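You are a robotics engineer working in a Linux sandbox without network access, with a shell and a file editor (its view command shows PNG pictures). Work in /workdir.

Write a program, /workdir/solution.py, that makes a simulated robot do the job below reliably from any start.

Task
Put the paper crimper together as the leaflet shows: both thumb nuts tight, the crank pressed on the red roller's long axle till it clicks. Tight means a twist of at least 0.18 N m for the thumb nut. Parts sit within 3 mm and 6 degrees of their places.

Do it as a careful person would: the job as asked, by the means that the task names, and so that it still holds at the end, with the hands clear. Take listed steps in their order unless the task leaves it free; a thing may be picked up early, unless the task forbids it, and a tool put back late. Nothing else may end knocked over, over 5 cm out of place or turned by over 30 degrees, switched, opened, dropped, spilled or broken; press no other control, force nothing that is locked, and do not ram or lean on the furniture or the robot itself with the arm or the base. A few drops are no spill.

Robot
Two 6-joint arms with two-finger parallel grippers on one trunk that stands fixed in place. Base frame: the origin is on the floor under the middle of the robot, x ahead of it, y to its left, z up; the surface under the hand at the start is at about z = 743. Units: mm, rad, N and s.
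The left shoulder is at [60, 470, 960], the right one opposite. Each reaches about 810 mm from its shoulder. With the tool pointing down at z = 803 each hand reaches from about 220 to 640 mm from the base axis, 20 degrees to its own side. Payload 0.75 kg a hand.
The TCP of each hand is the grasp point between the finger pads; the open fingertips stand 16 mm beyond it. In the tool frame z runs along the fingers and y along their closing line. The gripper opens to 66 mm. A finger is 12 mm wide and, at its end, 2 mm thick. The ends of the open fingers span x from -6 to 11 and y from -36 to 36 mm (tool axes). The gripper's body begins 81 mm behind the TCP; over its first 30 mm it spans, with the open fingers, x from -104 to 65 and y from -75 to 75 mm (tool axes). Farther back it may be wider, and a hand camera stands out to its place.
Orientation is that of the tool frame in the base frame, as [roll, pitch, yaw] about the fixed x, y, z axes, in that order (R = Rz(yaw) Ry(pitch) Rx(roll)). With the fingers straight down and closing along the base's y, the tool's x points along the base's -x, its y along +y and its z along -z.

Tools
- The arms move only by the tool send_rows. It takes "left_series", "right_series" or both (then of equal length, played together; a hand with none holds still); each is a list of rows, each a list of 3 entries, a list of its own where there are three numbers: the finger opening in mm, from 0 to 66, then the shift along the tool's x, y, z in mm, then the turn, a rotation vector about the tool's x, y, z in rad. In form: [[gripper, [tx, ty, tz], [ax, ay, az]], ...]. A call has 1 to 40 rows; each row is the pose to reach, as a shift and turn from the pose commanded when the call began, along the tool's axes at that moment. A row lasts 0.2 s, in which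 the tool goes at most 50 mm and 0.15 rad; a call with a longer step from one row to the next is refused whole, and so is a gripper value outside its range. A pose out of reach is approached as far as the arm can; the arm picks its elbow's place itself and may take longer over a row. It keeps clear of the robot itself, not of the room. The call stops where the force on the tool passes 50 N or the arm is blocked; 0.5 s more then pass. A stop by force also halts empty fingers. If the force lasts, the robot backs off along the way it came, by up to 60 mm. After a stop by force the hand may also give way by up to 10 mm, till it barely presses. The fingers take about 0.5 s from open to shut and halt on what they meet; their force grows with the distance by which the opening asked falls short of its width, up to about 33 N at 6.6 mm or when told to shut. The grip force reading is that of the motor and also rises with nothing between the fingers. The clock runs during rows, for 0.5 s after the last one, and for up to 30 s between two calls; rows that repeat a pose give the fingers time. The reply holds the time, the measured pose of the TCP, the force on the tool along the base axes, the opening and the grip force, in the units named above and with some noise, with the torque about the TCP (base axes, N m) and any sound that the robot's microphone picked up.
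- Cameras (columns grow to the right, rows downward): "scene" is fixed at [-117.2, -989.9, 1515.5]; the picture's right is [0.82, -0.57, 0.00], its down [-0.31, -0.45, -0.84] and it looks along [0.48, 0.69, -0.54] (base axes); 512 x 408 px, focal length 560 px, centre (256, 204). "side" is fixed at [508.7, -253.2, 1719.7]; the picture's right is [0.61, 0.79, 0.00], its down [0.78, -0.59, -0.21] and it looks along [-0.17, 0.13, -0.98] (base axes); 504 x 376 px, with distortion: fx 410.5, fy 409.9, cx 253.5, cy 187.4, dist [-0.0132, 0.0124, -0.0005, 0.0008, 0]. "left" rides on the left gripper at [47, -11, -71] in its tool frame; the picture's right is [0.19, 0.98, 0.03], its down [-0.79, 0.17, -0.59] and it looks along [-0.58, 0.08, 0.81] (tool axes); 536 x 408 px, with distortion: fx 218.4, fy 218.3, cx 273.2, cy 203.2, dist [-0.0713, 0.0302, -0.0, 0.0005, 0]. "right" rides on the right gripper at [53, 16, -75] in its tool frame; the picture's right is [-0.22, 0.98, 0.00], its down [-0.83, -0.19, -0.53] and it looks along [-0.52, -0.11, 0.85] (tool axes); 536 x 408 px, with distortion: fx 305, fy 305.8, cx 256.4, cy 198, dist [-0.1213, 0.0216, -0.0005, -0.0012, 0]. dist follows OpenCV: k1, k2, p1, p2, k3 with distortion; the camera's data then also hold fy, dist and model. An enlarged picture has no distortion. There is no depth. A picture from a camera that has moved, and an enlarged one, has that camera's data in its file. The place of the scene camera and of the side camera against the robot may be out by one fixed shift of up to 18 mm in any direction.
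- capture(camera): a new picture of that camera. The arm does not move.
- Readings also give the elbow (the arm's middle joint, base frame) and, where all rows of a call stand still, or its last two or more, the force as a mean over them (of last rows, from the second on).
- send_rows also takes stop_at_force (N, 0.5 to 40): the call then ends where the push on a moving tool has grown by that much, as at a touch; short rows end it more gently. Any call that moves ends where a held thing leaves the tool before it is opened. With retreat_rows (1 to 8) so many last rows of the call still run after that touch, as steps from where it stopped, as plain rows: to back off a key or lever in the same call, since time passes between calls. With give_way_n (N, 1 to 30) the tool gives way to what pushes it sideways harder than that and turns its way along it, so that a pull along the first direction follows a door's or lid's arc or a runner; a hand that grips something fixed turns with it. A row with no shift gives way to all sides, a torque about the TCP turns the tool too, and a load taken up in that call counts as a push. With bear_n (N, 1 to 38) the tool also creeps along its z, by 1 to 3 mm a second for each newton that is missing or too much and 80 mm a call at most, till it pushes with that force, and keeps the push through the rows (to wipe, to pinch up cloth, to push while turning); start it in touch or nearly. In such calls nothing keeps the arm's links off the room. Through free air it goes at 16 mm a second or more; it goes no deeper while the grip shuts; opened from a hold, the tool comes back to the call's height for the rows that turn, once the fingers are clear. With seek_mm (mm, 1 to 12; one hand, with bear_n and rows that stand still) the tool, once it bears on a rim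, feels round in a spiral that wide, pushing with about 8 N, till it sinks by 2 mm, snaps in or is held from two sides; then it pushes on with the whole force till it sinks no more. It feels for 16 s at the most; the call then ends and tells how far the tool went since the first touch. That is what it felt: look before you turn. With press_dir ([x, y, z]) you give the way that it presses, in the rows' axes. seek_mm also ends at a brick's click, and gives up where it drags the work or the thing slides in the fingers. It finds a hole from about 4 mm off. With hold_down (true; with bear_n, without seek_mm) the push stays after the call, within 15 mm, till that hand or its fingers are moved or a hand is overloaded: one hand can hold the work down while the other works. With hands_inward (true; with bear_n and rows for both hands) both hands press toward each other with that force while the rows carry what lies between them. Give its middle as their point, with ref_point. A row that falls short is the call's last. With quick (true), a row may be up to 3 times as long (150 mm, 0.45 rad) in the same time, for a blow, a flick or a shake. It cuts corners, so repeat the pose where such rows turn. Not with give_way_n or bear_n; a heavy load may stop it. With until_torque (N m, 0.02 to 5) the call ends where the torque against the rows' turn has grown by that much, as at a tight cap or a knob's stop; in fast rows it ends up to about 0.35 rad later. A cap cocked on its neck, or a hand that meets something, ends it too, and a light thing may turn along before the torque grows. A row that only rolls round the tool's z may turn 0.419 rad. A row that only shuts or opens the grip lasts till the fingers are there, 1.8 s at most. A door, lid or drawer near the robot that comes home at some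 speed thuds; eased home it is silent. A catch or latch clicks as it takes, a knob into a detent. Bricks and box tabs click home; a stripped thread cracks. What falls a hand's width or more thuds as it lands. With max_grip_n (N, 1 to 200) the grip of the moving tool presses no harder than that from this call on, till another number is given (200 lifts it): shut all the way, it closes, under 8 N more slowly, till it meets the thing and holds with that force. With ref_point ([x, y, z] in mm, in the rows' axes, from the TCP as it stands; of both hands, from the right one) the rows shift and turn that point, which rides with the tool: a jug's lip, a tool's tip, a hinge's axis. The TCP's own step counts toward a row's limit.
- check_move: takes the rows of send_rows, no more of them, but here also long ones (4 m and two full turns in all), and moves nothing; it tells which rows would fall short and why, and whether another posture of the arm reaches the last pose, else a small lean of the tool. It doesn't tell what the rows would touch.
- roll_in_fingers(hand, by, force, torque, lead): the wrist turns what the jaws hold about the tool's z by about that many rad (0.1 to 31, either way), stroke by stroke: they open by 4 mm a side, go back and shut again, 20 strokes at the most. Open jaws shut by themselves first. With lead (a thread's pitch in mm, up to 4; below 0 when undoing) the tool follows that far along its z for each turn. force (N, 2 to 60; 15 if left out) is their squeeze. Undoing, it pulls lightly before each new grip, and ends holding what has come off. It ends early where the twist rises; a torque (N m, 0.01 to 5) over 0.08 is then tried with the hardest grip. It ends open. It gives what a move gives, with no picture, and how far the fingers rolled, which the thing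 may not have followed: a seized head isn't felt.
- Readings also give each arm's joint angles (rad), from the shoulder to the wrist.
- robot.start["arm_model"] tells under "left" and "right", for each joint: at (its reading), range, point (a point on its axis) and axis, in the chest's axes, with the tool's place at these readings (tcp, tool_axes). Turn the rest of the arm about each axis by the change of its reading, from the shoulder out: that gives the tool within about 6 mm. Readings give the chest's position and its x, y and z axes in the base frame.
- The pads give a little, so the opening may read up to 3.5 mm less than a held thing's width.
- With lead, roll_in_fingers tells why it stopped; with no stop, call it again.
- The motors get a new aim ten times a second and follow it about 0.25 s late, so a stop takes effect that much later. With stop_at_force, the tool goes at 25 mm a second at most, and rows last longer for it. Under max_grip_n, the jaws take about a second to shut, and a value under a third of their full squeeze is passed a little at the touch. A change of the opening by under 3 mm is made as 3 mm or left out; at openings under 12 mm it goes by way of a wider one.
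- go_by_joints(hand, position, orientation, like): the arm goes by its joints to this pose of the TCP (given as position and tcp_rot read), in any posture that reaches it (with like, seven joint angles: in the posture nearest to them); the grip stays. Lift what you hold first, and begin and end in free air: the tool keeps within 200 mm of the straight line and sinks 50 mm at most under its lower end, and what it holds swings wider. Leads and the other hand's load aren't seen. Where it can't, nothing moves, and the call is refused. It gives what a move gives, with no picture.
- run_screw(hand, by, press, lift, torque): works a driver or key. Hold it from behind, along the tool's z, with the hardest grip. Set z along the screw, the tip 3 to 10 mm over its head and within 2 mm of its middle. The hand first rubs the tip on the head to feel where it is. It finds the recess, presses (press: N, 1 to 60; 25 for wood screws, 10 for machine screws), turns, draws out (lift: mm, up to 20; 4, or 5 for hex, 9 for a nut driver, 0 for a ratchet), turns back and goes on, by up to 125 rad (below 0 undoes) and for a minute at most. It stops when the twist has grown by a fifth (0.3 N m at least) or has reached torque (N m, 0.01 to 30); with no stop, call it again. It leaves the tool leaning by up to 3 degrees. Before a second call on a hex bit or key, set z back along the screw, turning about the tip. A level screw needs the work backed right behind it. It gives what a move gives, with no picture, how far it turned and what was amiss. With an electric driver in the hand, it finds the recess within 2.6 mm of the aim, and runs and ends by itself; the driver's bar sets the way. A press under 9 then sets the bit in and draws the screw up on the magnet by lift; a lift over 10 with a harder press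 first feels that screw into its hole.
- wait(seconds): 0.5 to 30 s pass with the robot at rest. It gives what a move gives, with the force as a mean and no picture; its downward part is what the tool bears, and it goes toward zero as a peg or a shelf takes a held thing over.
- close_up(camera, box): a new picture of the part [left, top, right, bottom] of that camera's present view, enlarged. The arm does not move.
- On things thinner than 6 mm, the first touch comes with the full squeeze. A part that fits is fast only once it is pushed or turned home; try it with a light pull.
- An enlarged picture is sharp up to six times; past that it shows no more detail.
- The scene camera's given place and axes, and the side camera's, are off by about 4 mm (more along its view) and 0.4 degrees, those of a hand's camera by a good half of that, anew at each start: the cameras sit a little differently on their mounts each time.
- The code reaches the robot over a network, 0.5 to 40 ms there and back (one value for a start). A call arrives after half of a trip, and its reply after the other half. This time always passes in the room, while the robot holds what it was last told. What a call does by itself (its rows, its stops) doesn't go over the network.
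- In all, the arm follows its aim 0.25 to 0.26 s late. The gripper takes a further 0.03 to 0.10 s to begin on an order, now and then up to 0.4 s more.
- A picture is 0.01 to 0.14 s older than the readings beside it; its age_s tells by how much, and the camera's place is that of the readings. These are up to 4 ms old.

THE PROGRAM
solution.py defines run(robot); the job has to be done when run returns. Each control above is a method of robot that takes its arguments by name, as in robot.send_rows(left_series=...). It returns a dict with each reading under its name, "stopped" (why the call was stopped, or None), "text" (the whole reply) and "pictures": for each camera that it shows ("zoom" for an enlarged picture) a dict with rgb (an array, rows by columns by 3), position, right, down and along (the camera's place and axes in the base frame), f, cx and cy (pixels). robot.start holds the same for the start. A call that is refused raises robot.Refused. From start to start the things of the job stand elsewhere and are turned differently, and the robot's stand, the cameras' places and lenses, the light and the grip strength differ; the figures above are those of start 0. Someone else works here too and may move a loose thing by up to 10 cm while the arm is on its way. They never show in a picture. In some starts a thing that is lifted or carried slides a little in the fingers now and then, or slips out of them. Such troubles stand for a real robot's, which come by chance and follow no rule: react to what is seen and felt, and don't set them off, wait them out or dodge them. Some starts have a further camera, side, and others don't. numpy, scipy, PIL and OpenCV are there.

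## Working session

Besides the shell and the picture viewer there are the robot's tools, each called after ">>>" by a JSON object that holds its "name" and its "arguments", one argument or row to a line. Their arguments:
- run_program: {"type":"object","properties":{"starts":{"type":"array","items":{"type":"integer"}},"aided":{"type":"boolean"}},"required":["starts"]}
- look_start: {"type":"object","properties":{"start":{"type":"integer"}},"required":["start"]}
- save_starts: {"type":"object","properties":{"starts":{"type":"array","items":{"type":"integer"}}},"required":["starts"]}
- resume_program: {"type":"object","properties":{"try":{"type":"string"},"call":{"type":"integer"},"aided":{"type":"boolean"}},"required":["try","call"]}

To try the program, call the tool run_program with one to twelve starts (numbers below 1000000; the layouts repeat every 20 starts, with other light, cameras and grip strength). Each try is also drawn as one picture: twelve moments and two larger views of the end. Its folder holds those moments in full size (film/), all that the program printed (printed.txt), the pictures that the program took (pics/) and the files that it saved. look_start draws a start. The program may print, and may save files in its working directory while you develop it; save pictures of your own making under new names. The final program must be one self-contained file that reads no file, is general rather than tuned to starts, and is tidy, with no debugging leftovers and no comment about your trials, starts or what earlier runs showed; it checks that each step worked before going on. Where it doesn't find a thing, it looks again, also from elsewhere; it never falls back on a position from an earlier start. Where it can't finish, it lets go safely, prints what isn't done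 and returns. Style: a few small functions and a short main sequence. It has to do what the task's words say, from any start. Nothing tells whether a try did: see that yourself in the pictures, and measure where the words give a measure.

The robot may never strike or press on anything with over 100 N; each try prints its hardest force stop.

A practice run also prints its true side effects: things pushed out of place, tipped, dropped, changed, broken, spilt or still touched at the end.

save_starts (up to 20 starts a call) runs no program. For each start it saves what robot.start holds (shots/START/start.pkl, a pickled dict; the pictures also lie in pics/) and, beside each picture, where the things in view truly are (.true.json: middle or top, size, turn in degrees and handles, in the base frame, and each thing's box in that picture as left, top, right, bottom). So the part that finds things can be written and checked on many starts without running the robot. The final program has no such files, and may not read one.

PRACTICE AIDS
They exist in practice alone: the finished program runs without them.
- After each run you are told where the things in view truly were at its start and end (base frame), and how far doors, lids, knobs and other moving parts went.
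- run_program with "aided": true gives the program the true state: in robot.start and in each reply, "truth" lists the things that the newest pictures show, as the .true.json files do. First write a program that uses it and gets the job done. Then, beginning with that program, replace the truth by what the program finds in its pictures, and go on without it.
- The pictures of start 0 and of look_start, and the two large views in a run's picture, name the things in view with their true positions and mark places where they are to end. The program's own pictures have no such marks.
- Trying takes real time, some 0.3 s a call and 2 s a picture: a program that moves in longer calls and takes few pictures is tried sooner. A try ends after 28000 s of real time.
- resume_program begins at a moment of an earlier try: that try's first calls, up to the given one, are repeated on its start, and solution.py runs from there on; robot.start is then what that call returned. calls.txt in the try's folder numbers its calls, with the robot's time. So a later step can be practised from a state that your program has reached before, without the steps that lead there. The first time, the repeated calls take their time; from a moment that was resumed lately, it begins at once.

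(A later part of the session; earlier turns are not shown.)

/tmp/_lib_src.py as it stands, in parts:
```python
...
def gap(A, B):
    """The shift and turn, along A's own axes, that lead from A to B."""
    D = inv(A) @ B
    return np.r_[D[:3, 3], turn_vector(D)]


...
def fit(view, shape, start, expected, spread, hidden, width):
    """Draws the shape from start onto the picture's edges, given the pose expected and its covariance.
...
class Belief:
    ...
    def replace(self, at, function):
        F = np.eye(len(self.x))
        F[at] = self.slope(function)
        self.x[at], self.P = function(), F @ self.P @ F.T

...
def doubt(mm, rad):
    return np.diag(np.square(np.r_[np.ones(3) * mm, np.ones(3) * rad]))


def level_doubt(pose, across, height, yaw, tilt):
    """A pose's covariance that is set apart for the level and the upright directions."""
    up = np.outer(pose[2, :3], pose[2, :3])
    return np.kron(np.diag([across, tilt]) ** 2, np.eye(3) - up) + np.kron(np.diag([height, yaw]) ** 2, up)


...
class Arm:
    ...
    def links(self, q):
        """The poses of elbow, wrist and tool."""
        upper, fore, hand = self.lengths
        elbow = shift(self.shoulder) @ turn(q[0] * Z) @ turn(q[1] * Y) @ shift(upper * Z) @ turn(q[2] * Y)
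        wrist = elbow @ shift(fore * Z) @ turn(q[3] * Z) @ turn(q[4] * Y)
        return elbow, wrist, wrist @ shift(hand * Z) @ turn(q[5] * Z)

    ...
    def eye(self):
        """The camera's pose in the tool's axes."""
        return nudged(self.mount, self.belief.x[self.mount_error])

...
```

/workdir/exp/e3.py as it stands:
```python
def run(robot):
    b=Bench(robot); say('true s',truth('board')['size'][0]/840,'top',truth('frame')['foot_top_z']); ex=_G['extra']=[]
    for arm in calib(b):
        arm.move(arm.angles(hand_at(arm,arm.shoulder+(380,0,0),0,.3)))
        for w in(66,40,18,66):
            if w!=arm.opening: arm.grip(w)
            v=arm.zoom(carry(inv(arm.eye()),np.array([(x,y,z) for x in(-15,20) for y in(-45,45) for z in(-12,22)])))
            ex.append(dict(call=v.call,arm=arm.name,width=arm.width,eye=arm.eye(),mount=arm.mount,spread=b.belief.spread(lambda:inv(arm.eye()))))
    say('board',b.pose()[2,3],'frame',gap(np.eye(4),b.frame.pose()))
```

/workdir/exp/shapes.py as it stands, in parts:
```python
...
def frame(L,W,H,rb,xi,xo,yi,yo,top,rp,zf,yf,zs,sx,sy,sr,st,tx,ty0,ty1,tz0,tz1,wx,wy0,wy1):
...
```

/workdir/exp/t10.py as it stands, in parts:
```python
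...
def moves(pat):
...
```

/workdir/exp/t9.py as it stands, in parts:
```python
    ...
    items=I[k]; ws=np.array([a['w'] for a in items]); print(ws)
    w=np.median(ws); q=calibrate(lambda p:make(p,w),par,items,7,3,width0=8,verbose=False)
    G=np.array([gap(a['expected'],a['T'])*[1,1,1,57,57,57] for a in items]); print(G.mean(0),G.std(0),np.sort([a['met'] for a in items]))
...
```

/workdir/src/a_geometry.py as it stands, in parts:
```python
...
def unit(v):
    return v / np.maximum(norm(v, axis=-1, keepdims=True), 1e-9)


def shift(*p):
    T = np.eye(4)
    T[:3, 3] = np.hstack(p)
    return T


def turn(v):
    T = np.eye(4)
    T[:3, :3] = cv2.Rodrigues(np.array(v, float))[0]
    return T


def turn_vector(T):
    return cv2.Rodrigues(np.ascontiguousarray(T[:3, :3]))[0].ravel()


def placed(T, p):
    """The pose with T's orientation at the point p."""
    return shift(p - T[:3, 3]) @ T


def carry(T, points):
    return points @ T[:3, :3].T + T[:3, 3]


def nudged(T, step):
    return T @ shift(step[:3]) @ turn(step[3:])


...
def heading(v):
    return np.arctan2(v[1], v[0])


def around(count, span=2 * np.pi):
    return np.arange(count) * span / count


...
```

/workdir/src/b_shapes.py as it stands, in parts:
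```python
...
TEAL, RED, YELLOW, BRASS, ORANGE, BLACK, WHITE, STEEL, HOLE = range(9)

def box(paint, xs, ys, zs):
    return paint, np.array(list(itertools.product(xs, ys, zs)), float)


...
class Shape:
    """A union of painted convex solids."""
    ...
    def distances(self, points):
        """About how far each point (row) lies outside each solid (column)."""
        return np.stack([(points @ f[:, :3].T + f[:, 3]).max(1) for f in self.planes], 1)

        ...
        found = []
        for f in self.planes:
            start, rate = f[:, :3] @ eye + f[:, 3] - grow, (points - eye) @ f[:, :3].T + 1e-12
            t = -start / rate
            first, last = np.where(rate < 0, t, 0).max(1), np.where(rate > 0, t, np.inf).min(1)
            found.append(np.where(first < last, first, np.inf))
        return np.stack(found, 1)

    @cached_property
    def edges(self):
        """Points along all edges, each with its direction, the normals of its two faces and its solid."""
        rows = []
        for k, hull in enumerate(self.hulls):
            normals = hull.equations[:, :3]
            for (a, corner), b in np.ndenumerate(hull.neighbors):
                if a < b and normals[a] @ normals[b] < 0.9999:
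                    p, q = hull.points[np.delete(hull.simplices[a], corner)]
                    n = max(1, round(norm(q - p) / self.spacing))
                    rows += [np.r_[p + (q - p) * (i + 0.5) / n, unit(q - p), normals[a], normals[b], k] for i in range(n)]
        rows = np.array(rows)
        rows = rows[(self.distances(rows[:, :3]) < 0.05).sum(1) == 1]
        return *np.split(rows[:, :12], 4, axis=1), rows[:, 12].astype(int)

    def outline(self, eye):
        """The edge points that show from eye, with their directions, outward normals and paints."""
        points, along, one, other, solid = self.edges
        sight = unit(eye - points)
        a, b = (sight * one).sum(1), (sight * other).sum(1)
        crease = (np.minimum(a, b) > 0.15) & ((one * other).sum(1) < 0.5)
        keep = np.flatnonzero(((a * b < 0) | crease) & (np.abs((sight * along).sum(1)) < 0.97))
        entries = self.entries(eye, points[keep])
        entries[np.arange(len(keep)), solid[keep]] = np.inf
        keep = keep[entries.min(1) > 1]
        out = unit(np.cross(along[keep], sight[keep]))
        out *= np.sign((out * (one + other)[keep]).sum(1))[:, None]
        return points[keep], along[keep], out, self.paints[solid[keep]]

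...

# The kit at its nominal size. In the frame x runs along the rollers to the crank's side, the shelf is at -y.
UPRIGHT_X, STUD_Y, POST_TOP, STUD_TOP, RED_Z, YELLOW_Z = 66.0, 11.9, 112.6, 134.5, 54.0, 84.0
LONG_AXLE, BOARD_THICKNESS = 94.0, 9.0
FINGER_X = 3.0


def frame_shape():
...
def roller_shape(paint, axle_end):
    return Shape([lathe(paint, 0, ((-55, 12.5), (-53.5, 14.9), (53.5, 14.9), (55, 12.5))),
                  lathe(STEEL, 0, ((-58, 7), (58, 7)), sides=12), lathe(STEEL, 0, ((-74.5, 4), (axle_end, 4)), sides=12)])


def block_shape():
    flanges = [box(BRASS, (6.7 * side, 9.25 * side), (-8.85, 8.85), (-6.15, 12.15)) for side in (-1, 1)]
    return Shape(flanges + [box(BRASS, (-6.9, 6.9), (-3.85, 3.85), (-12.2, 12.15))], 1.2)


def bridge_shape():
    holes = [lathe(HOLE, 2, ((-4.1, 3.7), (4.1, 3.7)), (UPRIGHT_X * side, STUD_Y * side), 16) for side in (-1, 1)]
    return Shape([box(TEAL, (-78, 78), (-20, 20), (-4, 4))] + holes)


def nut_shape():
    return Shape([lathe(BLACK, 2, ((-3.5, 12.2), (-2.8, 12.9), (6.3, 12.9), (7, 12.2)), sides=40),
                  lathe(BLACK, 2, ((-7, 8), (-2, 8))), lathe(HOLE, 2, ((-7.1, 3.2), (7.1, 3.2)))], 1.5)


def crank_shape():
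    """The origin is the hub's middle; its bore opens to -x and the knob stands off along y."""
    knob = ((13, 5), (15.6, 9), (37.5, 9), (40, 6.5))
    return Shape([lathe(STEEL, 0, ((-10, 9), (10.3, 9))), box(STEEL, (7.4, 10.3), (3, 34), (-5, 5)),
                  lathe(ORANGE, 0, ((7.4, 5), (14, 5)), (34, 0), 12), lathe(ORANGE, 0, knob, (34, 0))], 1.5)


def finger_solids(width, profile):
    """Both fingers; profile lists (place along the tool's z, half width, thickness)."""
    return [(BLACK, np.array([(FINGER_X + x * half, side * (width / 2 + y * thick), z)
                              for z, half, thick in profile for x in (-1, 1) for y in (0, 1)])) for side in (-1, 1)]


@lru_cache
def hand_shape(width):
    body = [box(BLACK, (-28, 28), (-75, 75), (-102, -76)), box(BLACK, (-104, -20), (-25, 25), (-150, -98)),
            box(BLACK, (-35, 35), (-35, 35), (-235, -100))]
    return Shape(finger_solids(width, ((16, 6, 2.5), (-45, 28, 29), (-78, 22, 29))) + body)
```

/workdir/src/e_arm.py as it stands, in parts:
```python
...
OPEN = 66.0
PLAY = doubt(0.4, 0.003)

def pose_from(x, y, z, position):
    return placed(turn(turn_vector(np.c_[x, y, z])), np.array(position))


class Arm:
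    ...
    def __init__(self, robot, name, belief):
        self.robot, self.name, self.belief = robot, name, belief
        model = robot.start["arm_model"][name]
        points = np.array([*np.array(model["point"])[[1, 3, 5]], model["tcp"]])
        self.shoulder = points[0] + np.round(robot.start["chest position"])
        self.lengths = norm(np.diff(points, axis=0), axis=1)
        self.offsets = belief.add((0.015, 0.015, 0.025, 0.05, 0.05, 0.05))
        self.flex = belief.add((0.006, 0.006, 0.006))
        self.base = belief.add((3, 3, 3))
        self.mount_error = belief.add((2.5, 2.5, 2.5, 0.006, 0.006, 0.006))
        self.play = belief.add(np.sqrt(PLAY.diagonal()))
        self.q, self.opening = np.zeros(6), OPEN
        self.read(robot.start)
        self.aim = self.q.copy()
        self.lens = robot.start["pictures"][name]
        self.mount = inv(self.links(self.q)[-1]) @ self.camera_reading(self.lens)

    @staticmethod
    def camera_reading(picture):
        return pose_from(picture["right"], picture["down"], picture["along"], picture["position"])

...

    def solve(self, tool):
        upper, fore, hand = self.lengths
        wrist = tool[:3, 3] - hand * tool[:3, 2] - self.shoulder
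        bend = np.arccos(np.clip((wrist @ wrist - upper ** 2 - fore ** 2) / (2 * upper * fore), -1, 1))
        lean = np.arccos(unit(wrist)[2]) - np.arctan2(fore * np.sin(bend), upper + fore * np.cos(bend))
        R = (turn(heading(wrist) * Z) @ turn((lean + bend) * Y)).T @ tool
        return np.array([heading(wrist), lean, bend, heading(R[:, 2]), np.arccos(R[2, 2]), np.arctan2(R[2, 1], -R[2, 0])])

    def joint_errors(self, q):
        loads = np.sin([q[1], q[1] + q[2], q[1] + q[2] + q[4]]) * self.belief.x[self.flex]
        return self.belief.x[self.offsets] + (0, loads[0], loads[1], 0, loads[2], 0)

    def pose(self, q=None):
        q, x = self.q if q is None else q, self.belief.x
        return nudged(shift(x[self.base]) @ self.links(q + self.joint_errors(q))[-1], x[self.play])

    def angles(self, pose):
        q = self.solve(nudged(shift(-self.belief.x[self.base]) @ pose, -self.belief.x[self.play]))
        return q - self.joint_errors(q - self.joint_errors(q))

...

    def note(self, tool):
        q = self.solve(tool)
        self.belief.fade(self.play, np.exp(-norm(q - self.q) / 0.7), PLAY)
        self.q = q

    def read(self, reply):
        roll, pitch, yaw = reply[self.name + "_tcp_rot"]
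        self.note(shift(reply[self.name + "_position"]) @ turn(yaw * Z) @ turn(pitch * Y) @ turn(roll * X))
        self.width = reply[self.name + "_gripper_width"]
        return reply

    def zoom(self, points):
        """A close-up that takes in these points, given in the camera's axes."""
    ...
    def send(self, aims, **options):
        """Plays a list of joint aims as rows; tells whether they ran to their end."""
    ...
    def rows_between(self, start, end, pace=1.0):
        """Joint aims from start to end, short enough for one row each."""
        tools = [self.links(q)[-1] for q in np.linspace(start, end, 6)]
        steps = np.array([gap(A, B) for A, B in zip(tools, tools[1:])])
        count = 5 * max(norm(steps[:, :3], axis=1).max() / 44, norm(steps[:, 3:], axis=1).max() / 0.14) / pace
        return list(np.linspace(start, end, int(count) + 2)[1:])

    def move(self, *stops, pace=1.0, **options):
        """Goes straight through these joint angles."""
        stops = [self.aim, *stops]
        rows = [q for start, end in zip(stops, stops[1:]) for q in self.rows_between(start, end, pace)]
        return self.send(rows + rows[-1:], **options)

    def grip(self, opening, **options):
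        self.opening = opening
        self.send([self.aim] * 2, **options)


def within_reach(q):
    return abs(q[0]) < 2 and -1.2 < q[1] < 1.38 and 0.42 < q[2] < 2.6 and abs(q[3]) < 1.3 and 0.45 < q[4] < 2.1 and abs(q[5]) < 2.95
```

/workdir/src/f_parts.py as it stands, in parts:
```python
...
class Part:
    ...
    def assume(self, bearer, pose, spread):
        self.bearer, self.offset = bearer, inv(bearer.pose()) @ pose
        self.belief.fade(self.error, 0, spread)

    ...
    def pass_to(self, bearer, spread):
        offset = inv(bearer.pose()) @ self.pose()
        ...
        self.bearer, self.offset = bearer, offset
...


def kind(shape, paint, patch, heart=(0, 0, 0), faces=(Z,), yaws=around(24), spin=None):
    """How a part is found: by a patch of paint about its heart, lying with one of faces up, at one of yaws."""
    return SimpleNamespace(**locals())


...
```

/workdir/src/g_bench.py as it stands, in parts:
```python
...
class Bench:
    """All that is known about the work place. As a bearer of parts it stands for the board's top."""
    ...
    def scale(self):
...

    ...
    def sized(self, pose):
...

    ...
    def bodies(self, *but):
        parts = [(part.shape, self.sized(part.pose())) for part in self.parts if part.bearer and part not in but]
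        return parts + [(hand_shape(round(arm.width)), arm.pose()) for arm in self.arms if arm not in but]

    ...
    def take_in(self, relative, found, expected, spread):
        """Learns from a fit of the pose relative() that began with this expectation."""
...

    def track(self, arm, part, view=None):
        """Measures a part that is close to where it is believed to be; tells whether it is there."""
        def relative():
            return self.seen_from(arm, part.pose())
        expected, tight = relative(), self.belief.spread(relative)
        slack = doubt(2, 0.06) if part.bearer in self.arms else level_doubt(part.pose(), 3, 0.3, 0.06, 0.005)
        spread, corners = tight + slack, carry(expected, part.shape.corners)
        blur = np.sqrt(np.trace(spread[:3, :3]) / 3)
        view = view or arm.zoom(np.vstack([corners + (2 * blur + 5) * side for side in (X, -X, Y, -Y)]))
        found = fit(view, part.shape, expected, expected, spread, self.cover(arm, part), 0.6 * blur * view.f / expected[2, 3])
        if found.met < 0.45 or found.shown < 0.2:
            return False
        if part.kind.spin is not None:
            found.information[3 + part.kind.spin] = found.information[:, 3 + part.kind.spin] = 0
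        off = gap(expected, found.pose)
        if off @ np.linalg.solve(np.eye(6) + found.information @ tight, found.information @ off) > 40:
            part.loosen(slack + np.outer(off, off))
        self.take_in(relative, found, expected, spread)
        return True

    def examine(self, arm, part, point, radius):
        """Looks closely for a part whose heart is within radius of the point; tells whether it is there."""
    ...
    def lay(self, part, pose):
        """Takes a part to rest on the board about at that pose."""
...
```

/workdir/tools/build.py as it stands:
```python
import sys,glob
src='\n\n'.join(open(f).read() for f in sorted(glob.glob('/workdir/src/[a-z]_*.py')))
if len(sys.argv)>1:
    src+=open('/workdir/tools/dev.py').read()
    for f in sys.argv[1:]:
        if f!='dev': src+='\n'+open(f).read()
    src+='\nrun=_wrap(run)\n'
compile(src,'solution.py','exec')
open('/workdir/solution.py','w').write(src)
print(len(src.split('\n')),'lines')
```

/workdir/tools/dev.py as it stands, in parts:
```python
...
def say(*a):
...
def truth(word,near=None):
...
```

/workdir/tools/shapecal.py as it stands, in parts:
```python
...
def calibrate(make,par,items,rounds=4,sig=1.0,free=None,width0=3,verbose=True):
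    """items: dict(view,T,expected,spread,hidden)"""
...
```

```bash
cd /workdir && export OMP_NUM_THREADS=1 && python3 - <<'E'
import sys; sys.path+=['exp']
from t10 import *
from scipy.spatial.transform import Rotation as Rot
for k,(d,a,q0,Q,r) in enumerate(moves('runs/007_start42')):
    if 3<k<45:
        B=a.links(Q[-1])[-1]; e=Rot.from_matrix(B[:3,:3]).as_euler('xyz'); m=np.array(r['right_tcp_rot']); e[0]%=2*np.pi; m[0]%=2*np.pi
        print(B[:3,3].round(1),(e*1e3).round().astype(int),'|',r['right_position'],(m*1e3).round().astype(int),r['right_force'],r['right_moment'])
E
```

```text
blue cloth {('13', (651.0, -795.0, 735.0), ())}
[360. -70. 940.] [ 3142     0 -2214] | [360.0, -69.0, 944.1] [ 3143     9 -2211] [-2.2, -1.8, 1.8] [-0.19, 0.09, -0.03]
[358.4 -70.3 937.6] [ 3140    -8 -2215] | [359.4, -69.9, 939.8] [ 3141    -5 -2212] [-4.8, -6.9, -1.3] [0.1, -0.16, 0.0]
[356.7 -70.6 935.2] [ 3138   -16 -2216] | [359.1, -69.8, 939.5] [ 3142    -5 -2217] [-2.3, -1.4, 1.6] [0.01, -0.1, 0.01]
[355.1 -70.9 932.9] [ 3136   -24 -2217] | [358.4, -70.0, 937.9] [ 3140   -11 -2216] [1.2, -0.3, 1.6] [0.1, -0.09, 0.01]
[353.4 -71.2 930.6] [ 3134   -32 -2218] | [357.2, -71.0, 935.3] [ 3140   -19 -2217] [1.2, 1.7, 2.9] [-0.06, 0.04, 0.0]
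[351.7 -71.6 928.2] [ 3132   -40 -2218] | [355.1, -71.1, 932.8] [ 3134   -28 -2218] [-1.1, -0.8, 2.0] [0.12, -0.14, 0.02]
[350.1 -71.9 925.9] [ 3130   -48 -2219] | [354.4, -71.8, 931.1] [ 3135   -33 -2218] [0.1, 1.6, 2.5] [0.06, -0.06, 0.01]
[348.4 -72.3 923.6] [ 3129   -56 -2220] | [352.0, -71.7, 929.0] [ 3135   -38 -2217] [1.4, 0.3, 2.8] [0.06, -0.03, 0.02]
[346.7 -72.6 921.3] [ 3127   -64 -2221] | [349.8, -72.3, 926.2] [ 3129   -49 -2218] [1.0, 1.0, 2.3] [0.04, -0.01, -0.01]
[346.7 -72.6 921.3] [ 3127   -64 -2221] | [349.6, -72.2, 926.2] [ 3129   -49 -2218] [0.5, 2.0, 2.1] [0.07, -0.01, 0.03]
[348.4 -72.3 923.6] [ 3129   -56 -2220] | [349.2, -73.0, 924.0] [ 3129   -57 -2218] [0.2, 1.4, 0.5] [-0.09, 0.14, 0.01]
[350.1 -71.9 925.9] [ 3130   -48 -2219] | [349.6, -72.7, 924.4] [ 3131   -56 -2217] [-4.9, -5.2, -1.7] [0.11, -0.02, -0.04]
[351.7 -71.6 928.2] [ 3132   -40 -2218] | [351.5, -71.8, 924.5] [ 3134   -47 -2217] [-1.6, -1.4, -1.3] [0.15, -0.07, -0.03]
[353.4 -71.2 930.6] [ 3134   -32 -2218] | [352.4, -71.7, 925.6] [ 3135   -45 -2215] [1.2, 1.8, 0.5] [-0.17, 0.11, -0.02]
[355.1 -70.9 932.9] [ 3136   -24 -2217] | [354.0, -72.4, 926.4] [ 3140   -42 -2215] [-2.9, -3.8, -2.0] [0.0, 0.08, -0.02]
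[356.7 -70.6 935.2] [ 3138   -16 -2216] | [355.4, -70.7, 928.9] [ 3138   -35 -2213] [-0.5, -0.9, -1.4] [-0.2, 0.06, -0.03]
[358.4 -70.3 937.6] [ 3140    -8 -2215] | [356.5, -70.3, 929.6] [ 3140   -32 -2213] [-2.8, -2.2, -3.3] [-0.12, 0.17, 0.01]
[360. -70. 940.] [ 3142     0 -2214] | [358.1, -69.1, 931.8] [ 3141   -23 -2213] [-2.3, -2.3, -4.0] [0.09, 0.01, -0.01]
[361.6 -69.7 942.4] [ 3144     8 -2213] | [359.7, -69.9, 932.3] [ 3143   -21 -2213] [-0.2, 1.2, -2.2] [-0.11, 0.15, -0.03]
[363.3 -69.5 944.8] [ 3146    16 -2213] | [362.0, -69.7, 933.1] [ 3143   -14 -2215] [3.3, 4.3, -2.1] [-0.15, 0.14, 0.0]
[364.9 -69.2 947.2] [ 3148    24 -2212] | [363.6, -70.4, 934.1] [ 3143   -11 -2215] [0.5, 0.5, -2.6] [-0.08, 0.07, -0.03]
[366.5 -69.  949.7] [ 3150    32 -2211] | [365.2, -71.2, 935.8] [ 3152    -7 -2215] [0.8, 1.4, -2.9] [-0.06, 0.11, -0.02]
[368.1 -68.8 952.1] [ 3152    40 -2210] | [366.7, -70.9, 937.8] [ 3152     2 -2215] [0.4, 1.9, -3.0] [-0.14, 0.09, 0.0]
[369.7 -68.6 954.6] [ 3154    48 -2209] | [368.2, -70.5, 940.0] [ 3152     9 -2204] [-0.5, 1.4, -3.5] [-0.17, 0.08, -0.02]
[371.3 -68.4 957. ] [ 3156    56 -2208] | [369.7, -70.3, 942.5] [ 3157    19 -2204] [1.0, 1.2, -3.4] [-0.11, 0.15, 0.0]
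[372.9 -68.2 959.5] [ 3159    64 -2207] | [371.7, -69.0, 945.8] [ 3157    30 -2203] [3.4, 3.9, -2.3] [-0.17, 0.12, 0.0]
[372.9 -68.2 959.5] [ 3159    64 -2207] | [372.1, -68.7, 946.3] [ 3157    33 -2203] [3.7, 4.7, -2.2] [-0.18, 0.07, 0.0]
[372.9 -68.2 959.5] [ 3159    64 -2207] | [372.1, -68.7, 946.3] [ 3157    33 -2203] [3.5, 5.5, -2.2] [-0.2, 0.11, 0.02]
[371.3 -68.4 957. ] [ 3156    56 -2208] | [372.4, -68.6, 946.7] [ 3159    37 -2210] [3.0, 2.9, -1.9] [0.13, -0.16, -0.01]
[369.7 -68.6 954.6] [ 3154    48 -2209] | [372.4, -68.6, 946.7] [ 3159    37 -2210] [5.5, 6.8, -0.4] [0.02, 0.0, 0.02]
[368.1 -68.8 952.1] [ 3152    40 -2210] | [370.9, -68.3, 946.7] [ 3154    33 -2211] [4.1, 5.3, -0.7] [0.09, -0.14, -0.02]
[366.5 -69.  949.7] [ 3150    32 -2211] | [369.2, -68.4, 945.5] [ 3154    28 -2211] [2.9, 3.3, 0.0] [0.19, -0.08, -0.02]
[364.9 -69.2 947.2] [ 3148    24 -2212] | [368.0, -68.6, 944.8] [ 3150    24 -2211] [3.6, 6.1, 1.1] [0.06, -0.14, 0.02]
[363.3 -69.5 944.8] [ 3146    16 -2213] | [365.4, -70.1, 943.2] [ 3148    11 -2213] [-1.3, -2.7, -1.0] [0.1, -0.17, 0.02]
[361.6 -69.7 942.4] [ 3144     8 -2213] | [364.4, -69.6, 943.1] [ 3145    11 -2213] [0.7, 0.2, 0.6] [0.06, -0.14, 0.03]
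[360. -70. 940.] [ 3142     0 -2214] | [364.0, -69.3, 943.1] [ 3143    11 -2215] [-0.3, -0.3, 1.4] [0.12, -0.17, 0.03]
[358.4 -70.3 937.6] [ 3140    -8 -2215] | [362.1, -68.8, 942.1] [ 3143     5 -2215] [-2.2, -1.1, 1.3] [0.13, -0.17, 0.01]
[356.7 -70.6 935.2] [ 3138   -16 -2216] | [359.9, -69.8, 939.7] [ 3143    -4 -2215] [1.1, 2.0, 1.7] [-0.04, 0.07, 0.01]
[355.1 -70.9 932.9] [ 3136   -24 -2217] | [358.4, -69.3, 937.5] [ 3143    -8 -2215] [0.2, 1.2, 2.7] [0.08, -0.08, 0.02]
[353.4 -71.2 930.6] [ 3134   -32 -2218] | [356.6, -69.2, 935.3] [ 3136   -16 -2217] [0.1, -0.2, 2.0] [0.14, -0.13, 0.01]
[351.7 -71.6 928.2] [ 3132   -40 -2218] | [354.0, -70.7, 931.7] [ 3136   -30 -2215] [-0.9, -0.7, 1.5] [0.03, -0.07, 0.0]
```

```bash
cd /workdir && export OMP_NUM_THREADS=1 && python3 - <<'E'
import sys; sys.path+=['exp']
from t10 import *
for pat in('runs/007_start42','runs/007_start52'):
  R=[]
  for k,(d,a,q0,Q,r) in enumerate(moves(pat)):
    if k>3:
        T=a.links(a.q)[-1]; J=np.array([gap(T,a.links(a.q+e*1e-3)[-1])/1e-3 for e in np.eye(6)])
        w=np.r_[T[:3,:3].T@r['right_force']/1e3,T[:3,:3].T@r['right_moment']]; R.append(np.r_[J@w,a.q-a.aim])
  R=np.array(R)
  for j in range(6): print(j,'kp %.0f %.0f'%(np.polyfit(R[:,6+j],R[:,j],1)[0],1/np.polyfit(R[:,j],R[:,6+j],1)[0]),'tau range',np.percentile(R[:,j],[3,97]),'corr %.2f'%np.corrcoef(R[:,6+j],R[:,j])[0,1])
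E
```

```text
blue cloth {('13', (651.0, -795.0, 735.0), ())}
0 kp 11 1475 tau range [-0.49  0.54] corr 0.09
1 kp 57 120 tau range [-1.43  1.95] corr 0.69
2 kp 165 553 tau range [-3.08  2.45] corr 0.55
3 kp 9 238 tau range [-0.23  0.22] corr 0.20
4 kp 95 548 tau range [-2.6   1.78] corr 0.42
5 kp 2 28 tau range [-0.05  0.03] corr 0.24
0 kp 21 637 tau range [-0.49  0.51] corr 0.18
1 kp 40 142 tau range [-1.2   1.38] corr 0.53
2 kp 59 1297 tau range [-2.92  2.39] corr 0.21
3 kp 22 177 tau range [-0.26  0.27] corr 0.36
4 kp 124 444 tau range [-2.38  1.87] corr 0.53
5 kp 2 27 tau range [-0.05  0.06] corr 0.30
```

```bash
cd /workdir && python3 - <<'E'
def sub(p,a,b):
    s=open(p).read(); assert a in s,(p,a); open(p,'w').write(s.replace(a,b))
p='src/b_shapes.py'; s=open(p).read(); s=s[:s.index('def finger_solids')]
s+='''def finger_solids(width, profile):
    """Both fingers; profile lists places along the tool's z with their spans in x and, from the opening, in y."""
    return [(BLACK, np.array([(x, side * (width / 2 + y), z) for z, xs, ys in profile for x in xs for y in ys]))
            for side in (-1, 1)]


@lru_cache
def hand_shape(width, camera):
    fingers = finger_solids(width, (FINGERTIP, (-50, (-26, 22), (5, 31)), (-78, (-26, 22), (5, 31))))
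    body = [box(BLACK, (-28, 28), (-75, 75), (-102, -77)), box(BLACK, (-104, -20), (-25, 25), (-150, -98)),
            box(BLACK, (-35, 35), (-35, 35), (-235, -100))]
    housing = carry(nudged(np.eye(4), camera), box(BLACK, (-22, 22), (-22, 22), (-28, -2))[1] + (0, 0, 0))
    return Shape(fingers + body + [(BLACK, housing)], 4)
'''
s=s.replace("FINGER_X = 3.0\n","FINGERTIP = (16.0, (-2.0, 8.0), (0.0, 1.7))\n")
s=s.replace('''    def outline(self, eye):''','''    @cached_property
    def dots(self):
        points = np.vstack([self.corners, self.edges[0]])
        return points[np.unique(points // (1.6 * self.spacing), axis=0, return_index=True)[1]]

    def nearest(self, points):
        """How near the points come, up to FAR."""
        near = ((points > self.corners.min(0) - FAR) & (points < self.corners.max(0) + FAR)).all(1)
        return self.distances(points[near]).min(initial=FAR) if near.any() else FAR

    def outline(self, eye):''')
s=s.replace('''

def box(paint''','''FAR = 20.0


def box(paint''',1)
s=s.replace('''# The kit at its nominal''','''def clearance(one, others):
    """The room, up to FAR, between a body (a shape with its pose) and other bodies."""
    (shape, pose), room = one, FAR
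    for other, there in others:
        T = inv(pose) @ there
        if norm(T[:3, 3]) < shape.radius + other.radius + FAR:
            room = min(room, shape.nearest(carry(T, other.dots)), other.nearest(carry(inv(T), shape.dots)))
    return room


# The kit at its nominal''')
open(p,'w').write(s)

sub('src/a_geometry.py','np.arctan2(v[1], v[0])','np.arctan2(v[..., 1], v[..., 0])')
p='src/e_arm.py'; s=open(p).read()
a=s.index('    def solve(self'); b=s.index('    def joint_errors')
s=s[:a]+'''    def solve(self, tool):
        """The joint angles for a tool pose, or for a stack of them."""
        upper, fore, hand = self.lengths
        wrist = tool[..., :3, 3] - hand * tool[..., :3, 2] - self.shoulder
        bend = np.arccos(np.clip(((wrist ** 2).sum(-1) - upper ** 2 - fore ** 2) / (2 * upper * fore), -1, 1))
        pitch = np.arccos(unit(wrist)[..., 2]) + np.arctan2(upper * np.sin(bend), fore + upper * np.cos(bend))
        out = unit(wrist * (1, 1, 0))
        along, side = np.sin(pitch)[..., None] * out + np.cos(pitch)[..., None] * Z, np.cross(Z, out)
        R = np.stack([np.cross(side, along), side, along], -2) @ tool[..., :3, :3]
        return np.stack([heading(out), pitch - bend, bend, heading(R[..., 2]), np.arccos(np.clip(R[..., 2, 2], -1, 1)),
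                         heading(R[..., 2, :] * (-1, 1, 1))], -1)

'''+s[b:]
s=s.replace('''        self.mount = inv(self.links(self.q)[-1]) @ self.camera_reading(self.lens)
''','''        self.mount = inv(self.links(self.q)[-1]) @ self.camera_reading(self.lens)
        self.home = self.solve(shift(self.shoulder + (240, 0, 110)) @ turn(np.pi * Y))
''')
s=s.replace('''    def note(self''','''    def shape(self, width=None):
        return hand_shape(round(self.width if width is None else width), tuple(gap(np.eye(4), self.mount)))

    def note(self''')
s=s[:s.index('\n\ndef within_reach')]+'''
    def strain(self, tools):
        """How awkward each of these tool poses is; infinite where the arm can't take it."""
        waist, lean, bend, twist, pitch, roll = (self.solve(tools) - self.belief.x[self.offsets]).T
        tilt = np.arccos(np.clip(-tools[..., 2, 2], -1, 1))
        able = (abs(waist) < 2) & (abs(lean) < 1.36) & (bend > 0.45) & (bend < 2.5) & (abs(twist) < 1.2) & (tilt < 0.87)
        able &= (pitch > 0.45) & (pitch < np.where(abs(roll) > 2.1, 1.65, 2.05)) & (abs(roll) < 2.9)
        return np.where(able, (tilt / 0.5) ** 2 + (np.maximum(0.85 - bend, 0) / 0.3) ** 2 + (roll / 2.9) ** 4, np.inf)
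'''
open(p,'w').write(s)
sub('src/g_bench.py','(hand_shape(round(arm.width)), arm.pose())','(arm.shape(), arm.pose())')
sub('src/g_bench.py','''    def track(self''','''    def calibrate(self, arm):
        """Learns from the fingertips how the camera sits on its hand."""
        def relative():
            return inv(arm.eye())
        tips = Shape(finger_solids(arm.width, (FINGERTIP, (-24, (-16.2, 15.9), (4.0, 19.8)))), 1.0)
        expected, spread = relative(), self.belief.spread(relative)
        view = arm.zoom(carry(expected, box(BLACK, (-15, 20), (-45, 45), (-12, 22))[1]))
        found = fit(view, tips, expected, expected, spread, lambda points: carry(arm.eye(), points)[:, 2] < -18, 10)
        if found.met > 0.6:
            found.information = inv(inv(found.information) + doubt(0.2, 0.006))
            self.take_in(relative, found, expected, spread)
        return found.met > 0.6

    def track(self''')
sub('src/e_arm.py','PLAY = doubt(0.4, 0.003)','PLAY = doubt(0.3, 0.002)')
p='src/f_parts.py'; s=open(p).read(); s=s[:s.index('def kind(')]
s+='''def kind(shape, paint, patch, holds, heart=(0, 0, 0), faces=(Z,), yaws=around(24), spin=None):
    """A part is found by a patch of paint about its heart, lying with one of its faces up at one of the yaws.

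    It is gripped by one of the holds: a point, the closing line and the width. It may be round about the axis spin.
    """
    return SimpleNamespace(**locals())


ROLLER_HOLDS = [((x, 0, 0), Y, 30) for x in (0, -12, 12)]
FRAME = kind(frame_shape(), TEAL, 45, [((x, 0, 92), Y, 36.6) for x in (-UPRIGHT_X, UPRIGHT_X)], heart=(0, 0, 30))
RED_ROLLER = kind(roller_shape(RED, LONG_AXLE), RED, 18, ROLLER_HOLDS, spin=0)
YELLOW_ROLLER = kind(roller_shape(YELLOW, 74.5), YELLOW, 18, ROLLER_HOLDS, yaws=around(12, np.pi), spin=0)
BLOCK = kind(block_shape(), BRASS, 11, [((0, 0, 7), X, 18.5)], faces=(Z, X, -X, Y, -Y), yaws=around(8, np.pi))
BRIDGE = kind(bridge_shape(), TEAL, 25, [((0, 0, 0), Y, 40)], yaws=around(16, np.pi))
NUT = kind(nut_shape(), BLACK, 13, [((0, 0, 2), turn(a * Z)[:3, 0], 26) for a in around(6, np.pi)], yaws=(0,), spin=2)
CRANK = kind(crank_shape(), ORANGE, 11, [((-4, 0, 0), Y, 18)], heart=(26, 34, 0), faces=(Z, -Z), yaws=around(16))
'''
open(p,'w').write(s)
E
cat > src/i_planning.py <<'E'
# ---------------------------------------------------------------------------------------------------- planning

PAD = np.array([2.5, 0, 10])
JAW_ROOM = 14.0


def room(bench, arm, tool, width, scene, load=None):
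    """The room round a hand at that pose, and round its load (a shape with its pose against the tool)."""
    bodies = [(arm.shape(width), tool)] + ([(load[0], tool @ load[1])] if load else [])
    return min(clearance(body, scene) for body in bodies)


def route(bench, arm, goal):
    """Joint angles by which the arm gets to goal, raised as far as it takes to pass clear of everything."""
    held = [part for part in bench.parts if part.bearer is arm]
    load = held and (held[0].shape, inv(arm.pose()) @ bench.sized(held[0].pose()))
    scene, width = bench.bodies(arm, *held) + bench.walls(), max(arm.width, arm.opening)
    best = -np.inf, None
    for rises in sorted(itertools.product((0, 0.12, 0.25, 0.42), repeat=2), key=sum):
        stops = [q + rise * np.array([0, -1, 0, 0, 0.7, 0]) for q, rise in zip((arm.q, goal), rises)]
        path = [q for a, b in zip([arm.q] + stops, stops + [goal]) for q in arm.rows_between(a, b, 0.5)]
        tools, least = [arm.pose(q) for q in [arm.q] + path], FAR
        for tool in tools:
            from_ends = min(norm(tool[:3, 3] - end[:3, 3]) for end in (tools[0], tools[-1]))
            least = min(least, room(bench, arm, tool, width, scene, load) + max(0, 12 - 0.3 * from_ends))
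            if least <= best[0] + 1:
                break
        else:
            best = least, [q for q, rise in zip(stops, rises) if rise] + [goal]
        if best[0] > 17:
            break
    return best[1]


def grasps(bench, part):
    """Tool poses against the part, with the widths that they grip."""
    found = []
    for point, axis, width in part.kind.holds:
        for y, angle in itertools.product((axis, -axis), around(24)):
            z = -X if abs(y[2]) > 0.5 else -Z
            tool = pose_from(np.cross(y, z), y, z, bench.scale() * np.array(point)) @ turn(angle * Y) @ shift(-PAD)
            found.append((tool, width * bench.scale()))
    return [np.array(column) for column in zip(*found)]
E
cat >> src/g_bench.py <<'E'

    def walls(self):
        return [(STAND, np.eye(4)), (FLOOR, self.pose())]


STAND = Shape([box(BLACK, (-100, 172), (-650, 650), (600, 835))], 30)
FLOOR = Shape([box(BLACK, (0, 1000), (-900, 900), (-100, 0))], 300)
E
cat > exp/common.py <<'E'
DOWN=np.diag([-1.,1,-1,1]); DEG=np.array([1,1,1,57.3,57.3,57.3])
def hand_at(arm,p,roll=0,lean=0,side=0):
    az=heading(p-arm.shoulder)
    return shift(p)@turn(az*Z)@turn(-lean*Y)@turn(side*X)@turn(roll*Z)@DOWN
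def travel(b,arm,T):
    q=arm.angles(T) if T.ndim==2 else T
    return arm.move(*route(b,arm,q))
def park(b,arm): travel(b,arm,arm.home)
def gaze(b,arm,target,roll,want,dist):
    best=None
    sight=unit(np.array([-30,0,100.])+np.array([0,-1,0])*arm.eye()[1,3])
    for lean in np.arange(-.3,1.0,.1):
        for d in(dist,dist+50,dist+100):
            R=hand_at(arm,target,roll,lean,want[1]); T=R@shift(-sight*d-arm.eye()[:3,3])
            P=carry(T,arm.shape().corners)
            if arm.strain(T)<99 and P[:,2].min()>915 and P[P[:,2]<1030][:,0].max(initial=0)<620:
                c=abs(lean-want[0])+(d-dist)/400
                if best is None or c<best[0]: best=c,T
    if best: travel(b,arm,best[1])
    return bool(best)
def setup(b,names=None):
    say('true s',truth('board')['size'][0]/840,'top',truth('frame')['foot_top_z'])
    T0=list(b.robot.start['truth']); t=np.array(truth('frame')['centre'])
    todo=[]
    for w,ps in(('red',[b.red]),('yellow',[b.yellow]),('bridge',[b.bridge]),('bearing',b.blocks),('nut',b.nuts),('crank',[b.crank])):
        todo+=list(zip(ps,[np.array(x['centre']) for x in T0 if w in x['name']]))
    for arm in b.arms: arm.move(arm.home)
    for arm in b.arms:
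        say('calibrate',b.calibrate(arm))
        for k,(roll,want,dist) in enumerate(((0,(0,0),330),(1.3,(.3,.2),260),(-1.3,(.2,-.3),260))):
            if not gaze(b,arm,t if k==0 else carry(b.frame.pose(),50*Z),roll,want,dist): say('no gaze'); continue
            if k==0:
                old=(b.frame.offset,) if b.frame.bearer else None
                if old: lay=b.lay; b.lay=lambda *a:None
                say('examine',b.examine(arm,b.frame,t-30*Z,50))
                if old: b.lay=lay
            else: b.track(arm,b.frame)
        mine=[(p,c) for p,c in todo if (c[1]>0)==(arm is b.left)]
        gaze(b,arm,np.mean([c for p,c in mine],0),0,(0,0),350)
        for p,c in mine:
            if not b.examine(arm,p,c,25):
                gaze(b,arm,c,0,(0,0),250); say('again',p.name,b.examine(arm,p,c,25))
        park(b,arm)
def direct(b,part,goals,arms=None,flat=False):
    G,W=grasps(b,part); P=part.pose(); C=[]
    for arm in arms or b.arms:
        c0=arm.strain(P@G)
        for g in goals:
            c=c0+arm.strain(g@G)+np.abs((G@shift(PAD))[:,0,3])/40*(part is not b.frame)
            if flat: c=c+np.where((g@G)[:,2,2]>-.999,np.inf,0)
            C+=[(c[k],arm,k,g) for k in np.flatnonzero(c<99)]
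    for c,arm,k,g in sorted(C,key=lambda r:r[0])[:300]:
        scene=b.bodies(arm,part)+b.walls()[:1]
        r=[room(b,arm,T@G[k],W[k]+e,scene) for T,e in((P,JAW_ROOM),(g,4))]
        if r[0]>3 and r[1]>(5 if part in(b.red,b.yellow,b.frame) else 1):
            say('plan',part.name,arm.name,'cost',round(c,2),'room',np.array(r),arm.angles(P@G[k]),arm.angles(g@G[k])); return arm,G[k],W[k],g
    raise Exception('no plan '+part.name)
def glide(arm,T,pace=.3,**k):
    """straight to T, keeping the present lead of the aim"""
    now=arm.pose(); g=gap(now,T); n=int(max(norm(g[:3])/44,norm(g[3:])/.14)/pace)+1; lead=arm.aim-arm.q
    ok=arm.send([arm.angles(nudged(now,g*u))+lead for u in np.linspace(0,1,n+1)[1:]],**k)
    return ok
def miss(arm,T):
    A=arm.pose(); return np.r_[A[:3,3]-T[:3,3],turn_vector(A@inv(T))]*DEG
def force(arm): return np.array(_G['last'].get(arm.name+'_force',[0,0,0]))
def pick(b,arm,part,g,w,grip=200,lift=50):
    arm.opening=OPEN
    travel(b,arm,part.pose()@g@shift(-60*Z))
    if not b.track(arm,part): 
        say('moved?',b.examine(arm,part,part.pose()[:3,3],110)); travel(b,arm,part.pose()@g@shift(-60*Z)); b.track(arm,part)
    arm.opening=w+JAW_ROOM
    for d in(25,6,0):
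        T=part.pose()@g; T=shift(Z*max(0,b.pose()[2,3]+2.5-carry(T,arm.shape().corners)[:,2].min()))@T@shift(-d*Z)
        arm.move(arm.angles(T),pace=.4) if d==25 else glide(arm,T,.2)
        say('down',d,miss(arm,T),force(arm))
        if d==25: b.track(arm,part)
    arm.grip(0,max_grip_n=grip); say('grip',arm.width,'of',w,_G['last'][arm.name+'_grip_force'])
    part.pass_to(arm,doubt(1,.03)); b.track(arm,part)
    arm.move(arm.angles(shift(lift*Z)@arm.pose()),pace=.4); say('lifted',arm.width,force(arm)); b.track(arm,part)
    say('in hand',gap(inv(g),inv(arm.pose())@part.pose())*DEG)
def tool_for(arm,part,goal): return goal@inv(part.pose())@arm.pose()
def put(b,arm,part,goal,w):
    travel(b,arm,tool_for(arm,part,shift(40*Z)@goal)); b.track(arm,part)
    for d in(12,3,-1):
        T=tool_for(arm,part,shift(d*Z)@goal); arm.move(arm.angles(T),pace=.3) if d==12 else glide(arm,T,.15); say('put',d,miss(arm,T),force(arm))
    arm.grip(w+JAW_ROOM); b.lay(part,part.pose()); part.assume(b,part.pose(),level_doubt(part.pose(),3,.2,.05,.002))
    arm.move(arm.angles(arm.pose()@shift(-60*Z)),pace=.5); b.track(arm,part)
E
cat > exp/e5.py <<'E'
def unspin(part,goal):
    if part.kind.spin is None: return goal
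    k=part.kind.spin; a=np.eye(3)[k]
    return goal@turn(a*gap(goal,part.pose())[3+k])
def insert(b,arm,part,seat,w,entry,hover,release=True):
    goal=lambda h: b.frame.pose()@shift(h*Z)@seat
    err=lambda: gap(b.frame.pose()@placed(np.eye(4),seat[:3,3]),part.pose()@inv(placed(seat,0*Z)))*DEG
    travel(b,arm,tool_for(arm,part,goal(hover))); b.track(arm,part); b.track(arm,b.frame)
    arm.move(arm.angles(tool_for(arm,part,goal(entry+12))),pace=.3); say('at',err(),force(arm))
    glide(arm,tool_for(arm,part,goal(entry+7)),.15); say('at',err(),force(arm))
    b.track(arm,b.frame)
    for h in(4,3,2,2,2,2):
        glide(arm,tool_for(arm,part,goal(entry+h)),.1); e=err(); say('at',e,force(arm))
        if norm(e[:2])<.6: break
    for h in(entry-5,entry/2,2,-2):
        if h>entry-5: continue
        glide(arm,tool_for(arm,part,goal(h)),.1); e=err(); say('in',h,e,force(arm))
        if e[2]>h+2.5 and h>2:
            a=arm.aim.copy(); T=arm.pose(); q=arm.angles(T)
            arm.send([a+arm.angles(shift(r*np.cos(t),r*np.sin(t),0)@T)-q for r,t in zip(np.linspace(1,5,18),np.arange(18)*1.05)]+[a]); say('wiggled',err(),force(arm))
    b.track(arm,part); b.track(arm,b.frame); say('seen',err())
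    if release:
        arm.grip(w+8); part.assume(b.frame,goal(0),doubt(1.5,.03))
        arm.move(arm.angles(shift((hover+10)*Z)@arm.pose()),pace=.4); b.track(arm,b.frame); b.track(arm,part); say('released',part.name,err())
def fetch(b,part,seats,entry,hover,release=True,**k):
    s=b.scale(); seats=[placed(T,T[:3,3]*s) for T in seats]; F=b.frame.pose()
    arm,g,w,goal=direct(b,part,[F@T for T in seats],**k); seat=inv(F)@goal
    for o in b.arms:
        if o is not arm and norm(o.q-o.home)>.2: park(b,o)
    pick(b,arm,part,g,w); insert(b,arm,part,seat,w,entry*s,hover*s,release); return arm,seat,w
def run(robot):
    b=Bench(robot); setup(b); F=b.frame.pose()
    spot={(320,-46):(340,-60),(433,-115):(360,-75),(362,81):(365,-55),(525,29):(385,-50)}
    xy=spot[min(spot,key=lambda k:norm(F[:2,3]-k))]
    goal=shift(*xy,F[2,3])@turn(np.pi/2*Z)
    arm,g,w,_=direct(b,b.frame,[goal]); pick(b,arm,b.frame,g,w,lift=60); put(b,arm,b.frame,goal,w); park(b,arm)
    spins=[turn(a*X) for a in np.arange(-2,3)*.2]; yaws=[np.eye(4),turn(np.pi*Z)]
    fetch(b,b.red,[shift(RED_Z*Z)@S for S in spins],POST_TOP+4-RED_Z,105); park(b,b.left)
    fetch(b,b.yellow,[shift(YELLOW_Z*Z)@S@R for S in spins for R in yaws],POST_TOP+4-YELLOW_Z,75); park(b,b.left)
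    sides=[1,-1]
    for p in b.blocks:
        arm,seat,w=fetch(b,p,[shift(x*UPRIGHT_X,0,POST_TOP-12.15)@R for x in sides for R in yaws],24.4,62); sides.remove(np.sign(seat[0,3])); park(b,arm)
    arm,seat,w=fetch(b,b.bridge,[shift((POST_TOP+4)*Z)@R for R in yaws],22,50); park(b,arm)
    _G['extra']=dict(call=len(_LOG),x=b.belief.x,P=b.belief.P,aim=[a.aim for a in b.arms],parts=[(p.bearer is b.frame,p.offset) for p in b.parts])
E
python3 tools/build.py exp/common.py exp/e5.py
```

```text
1009 lines
```

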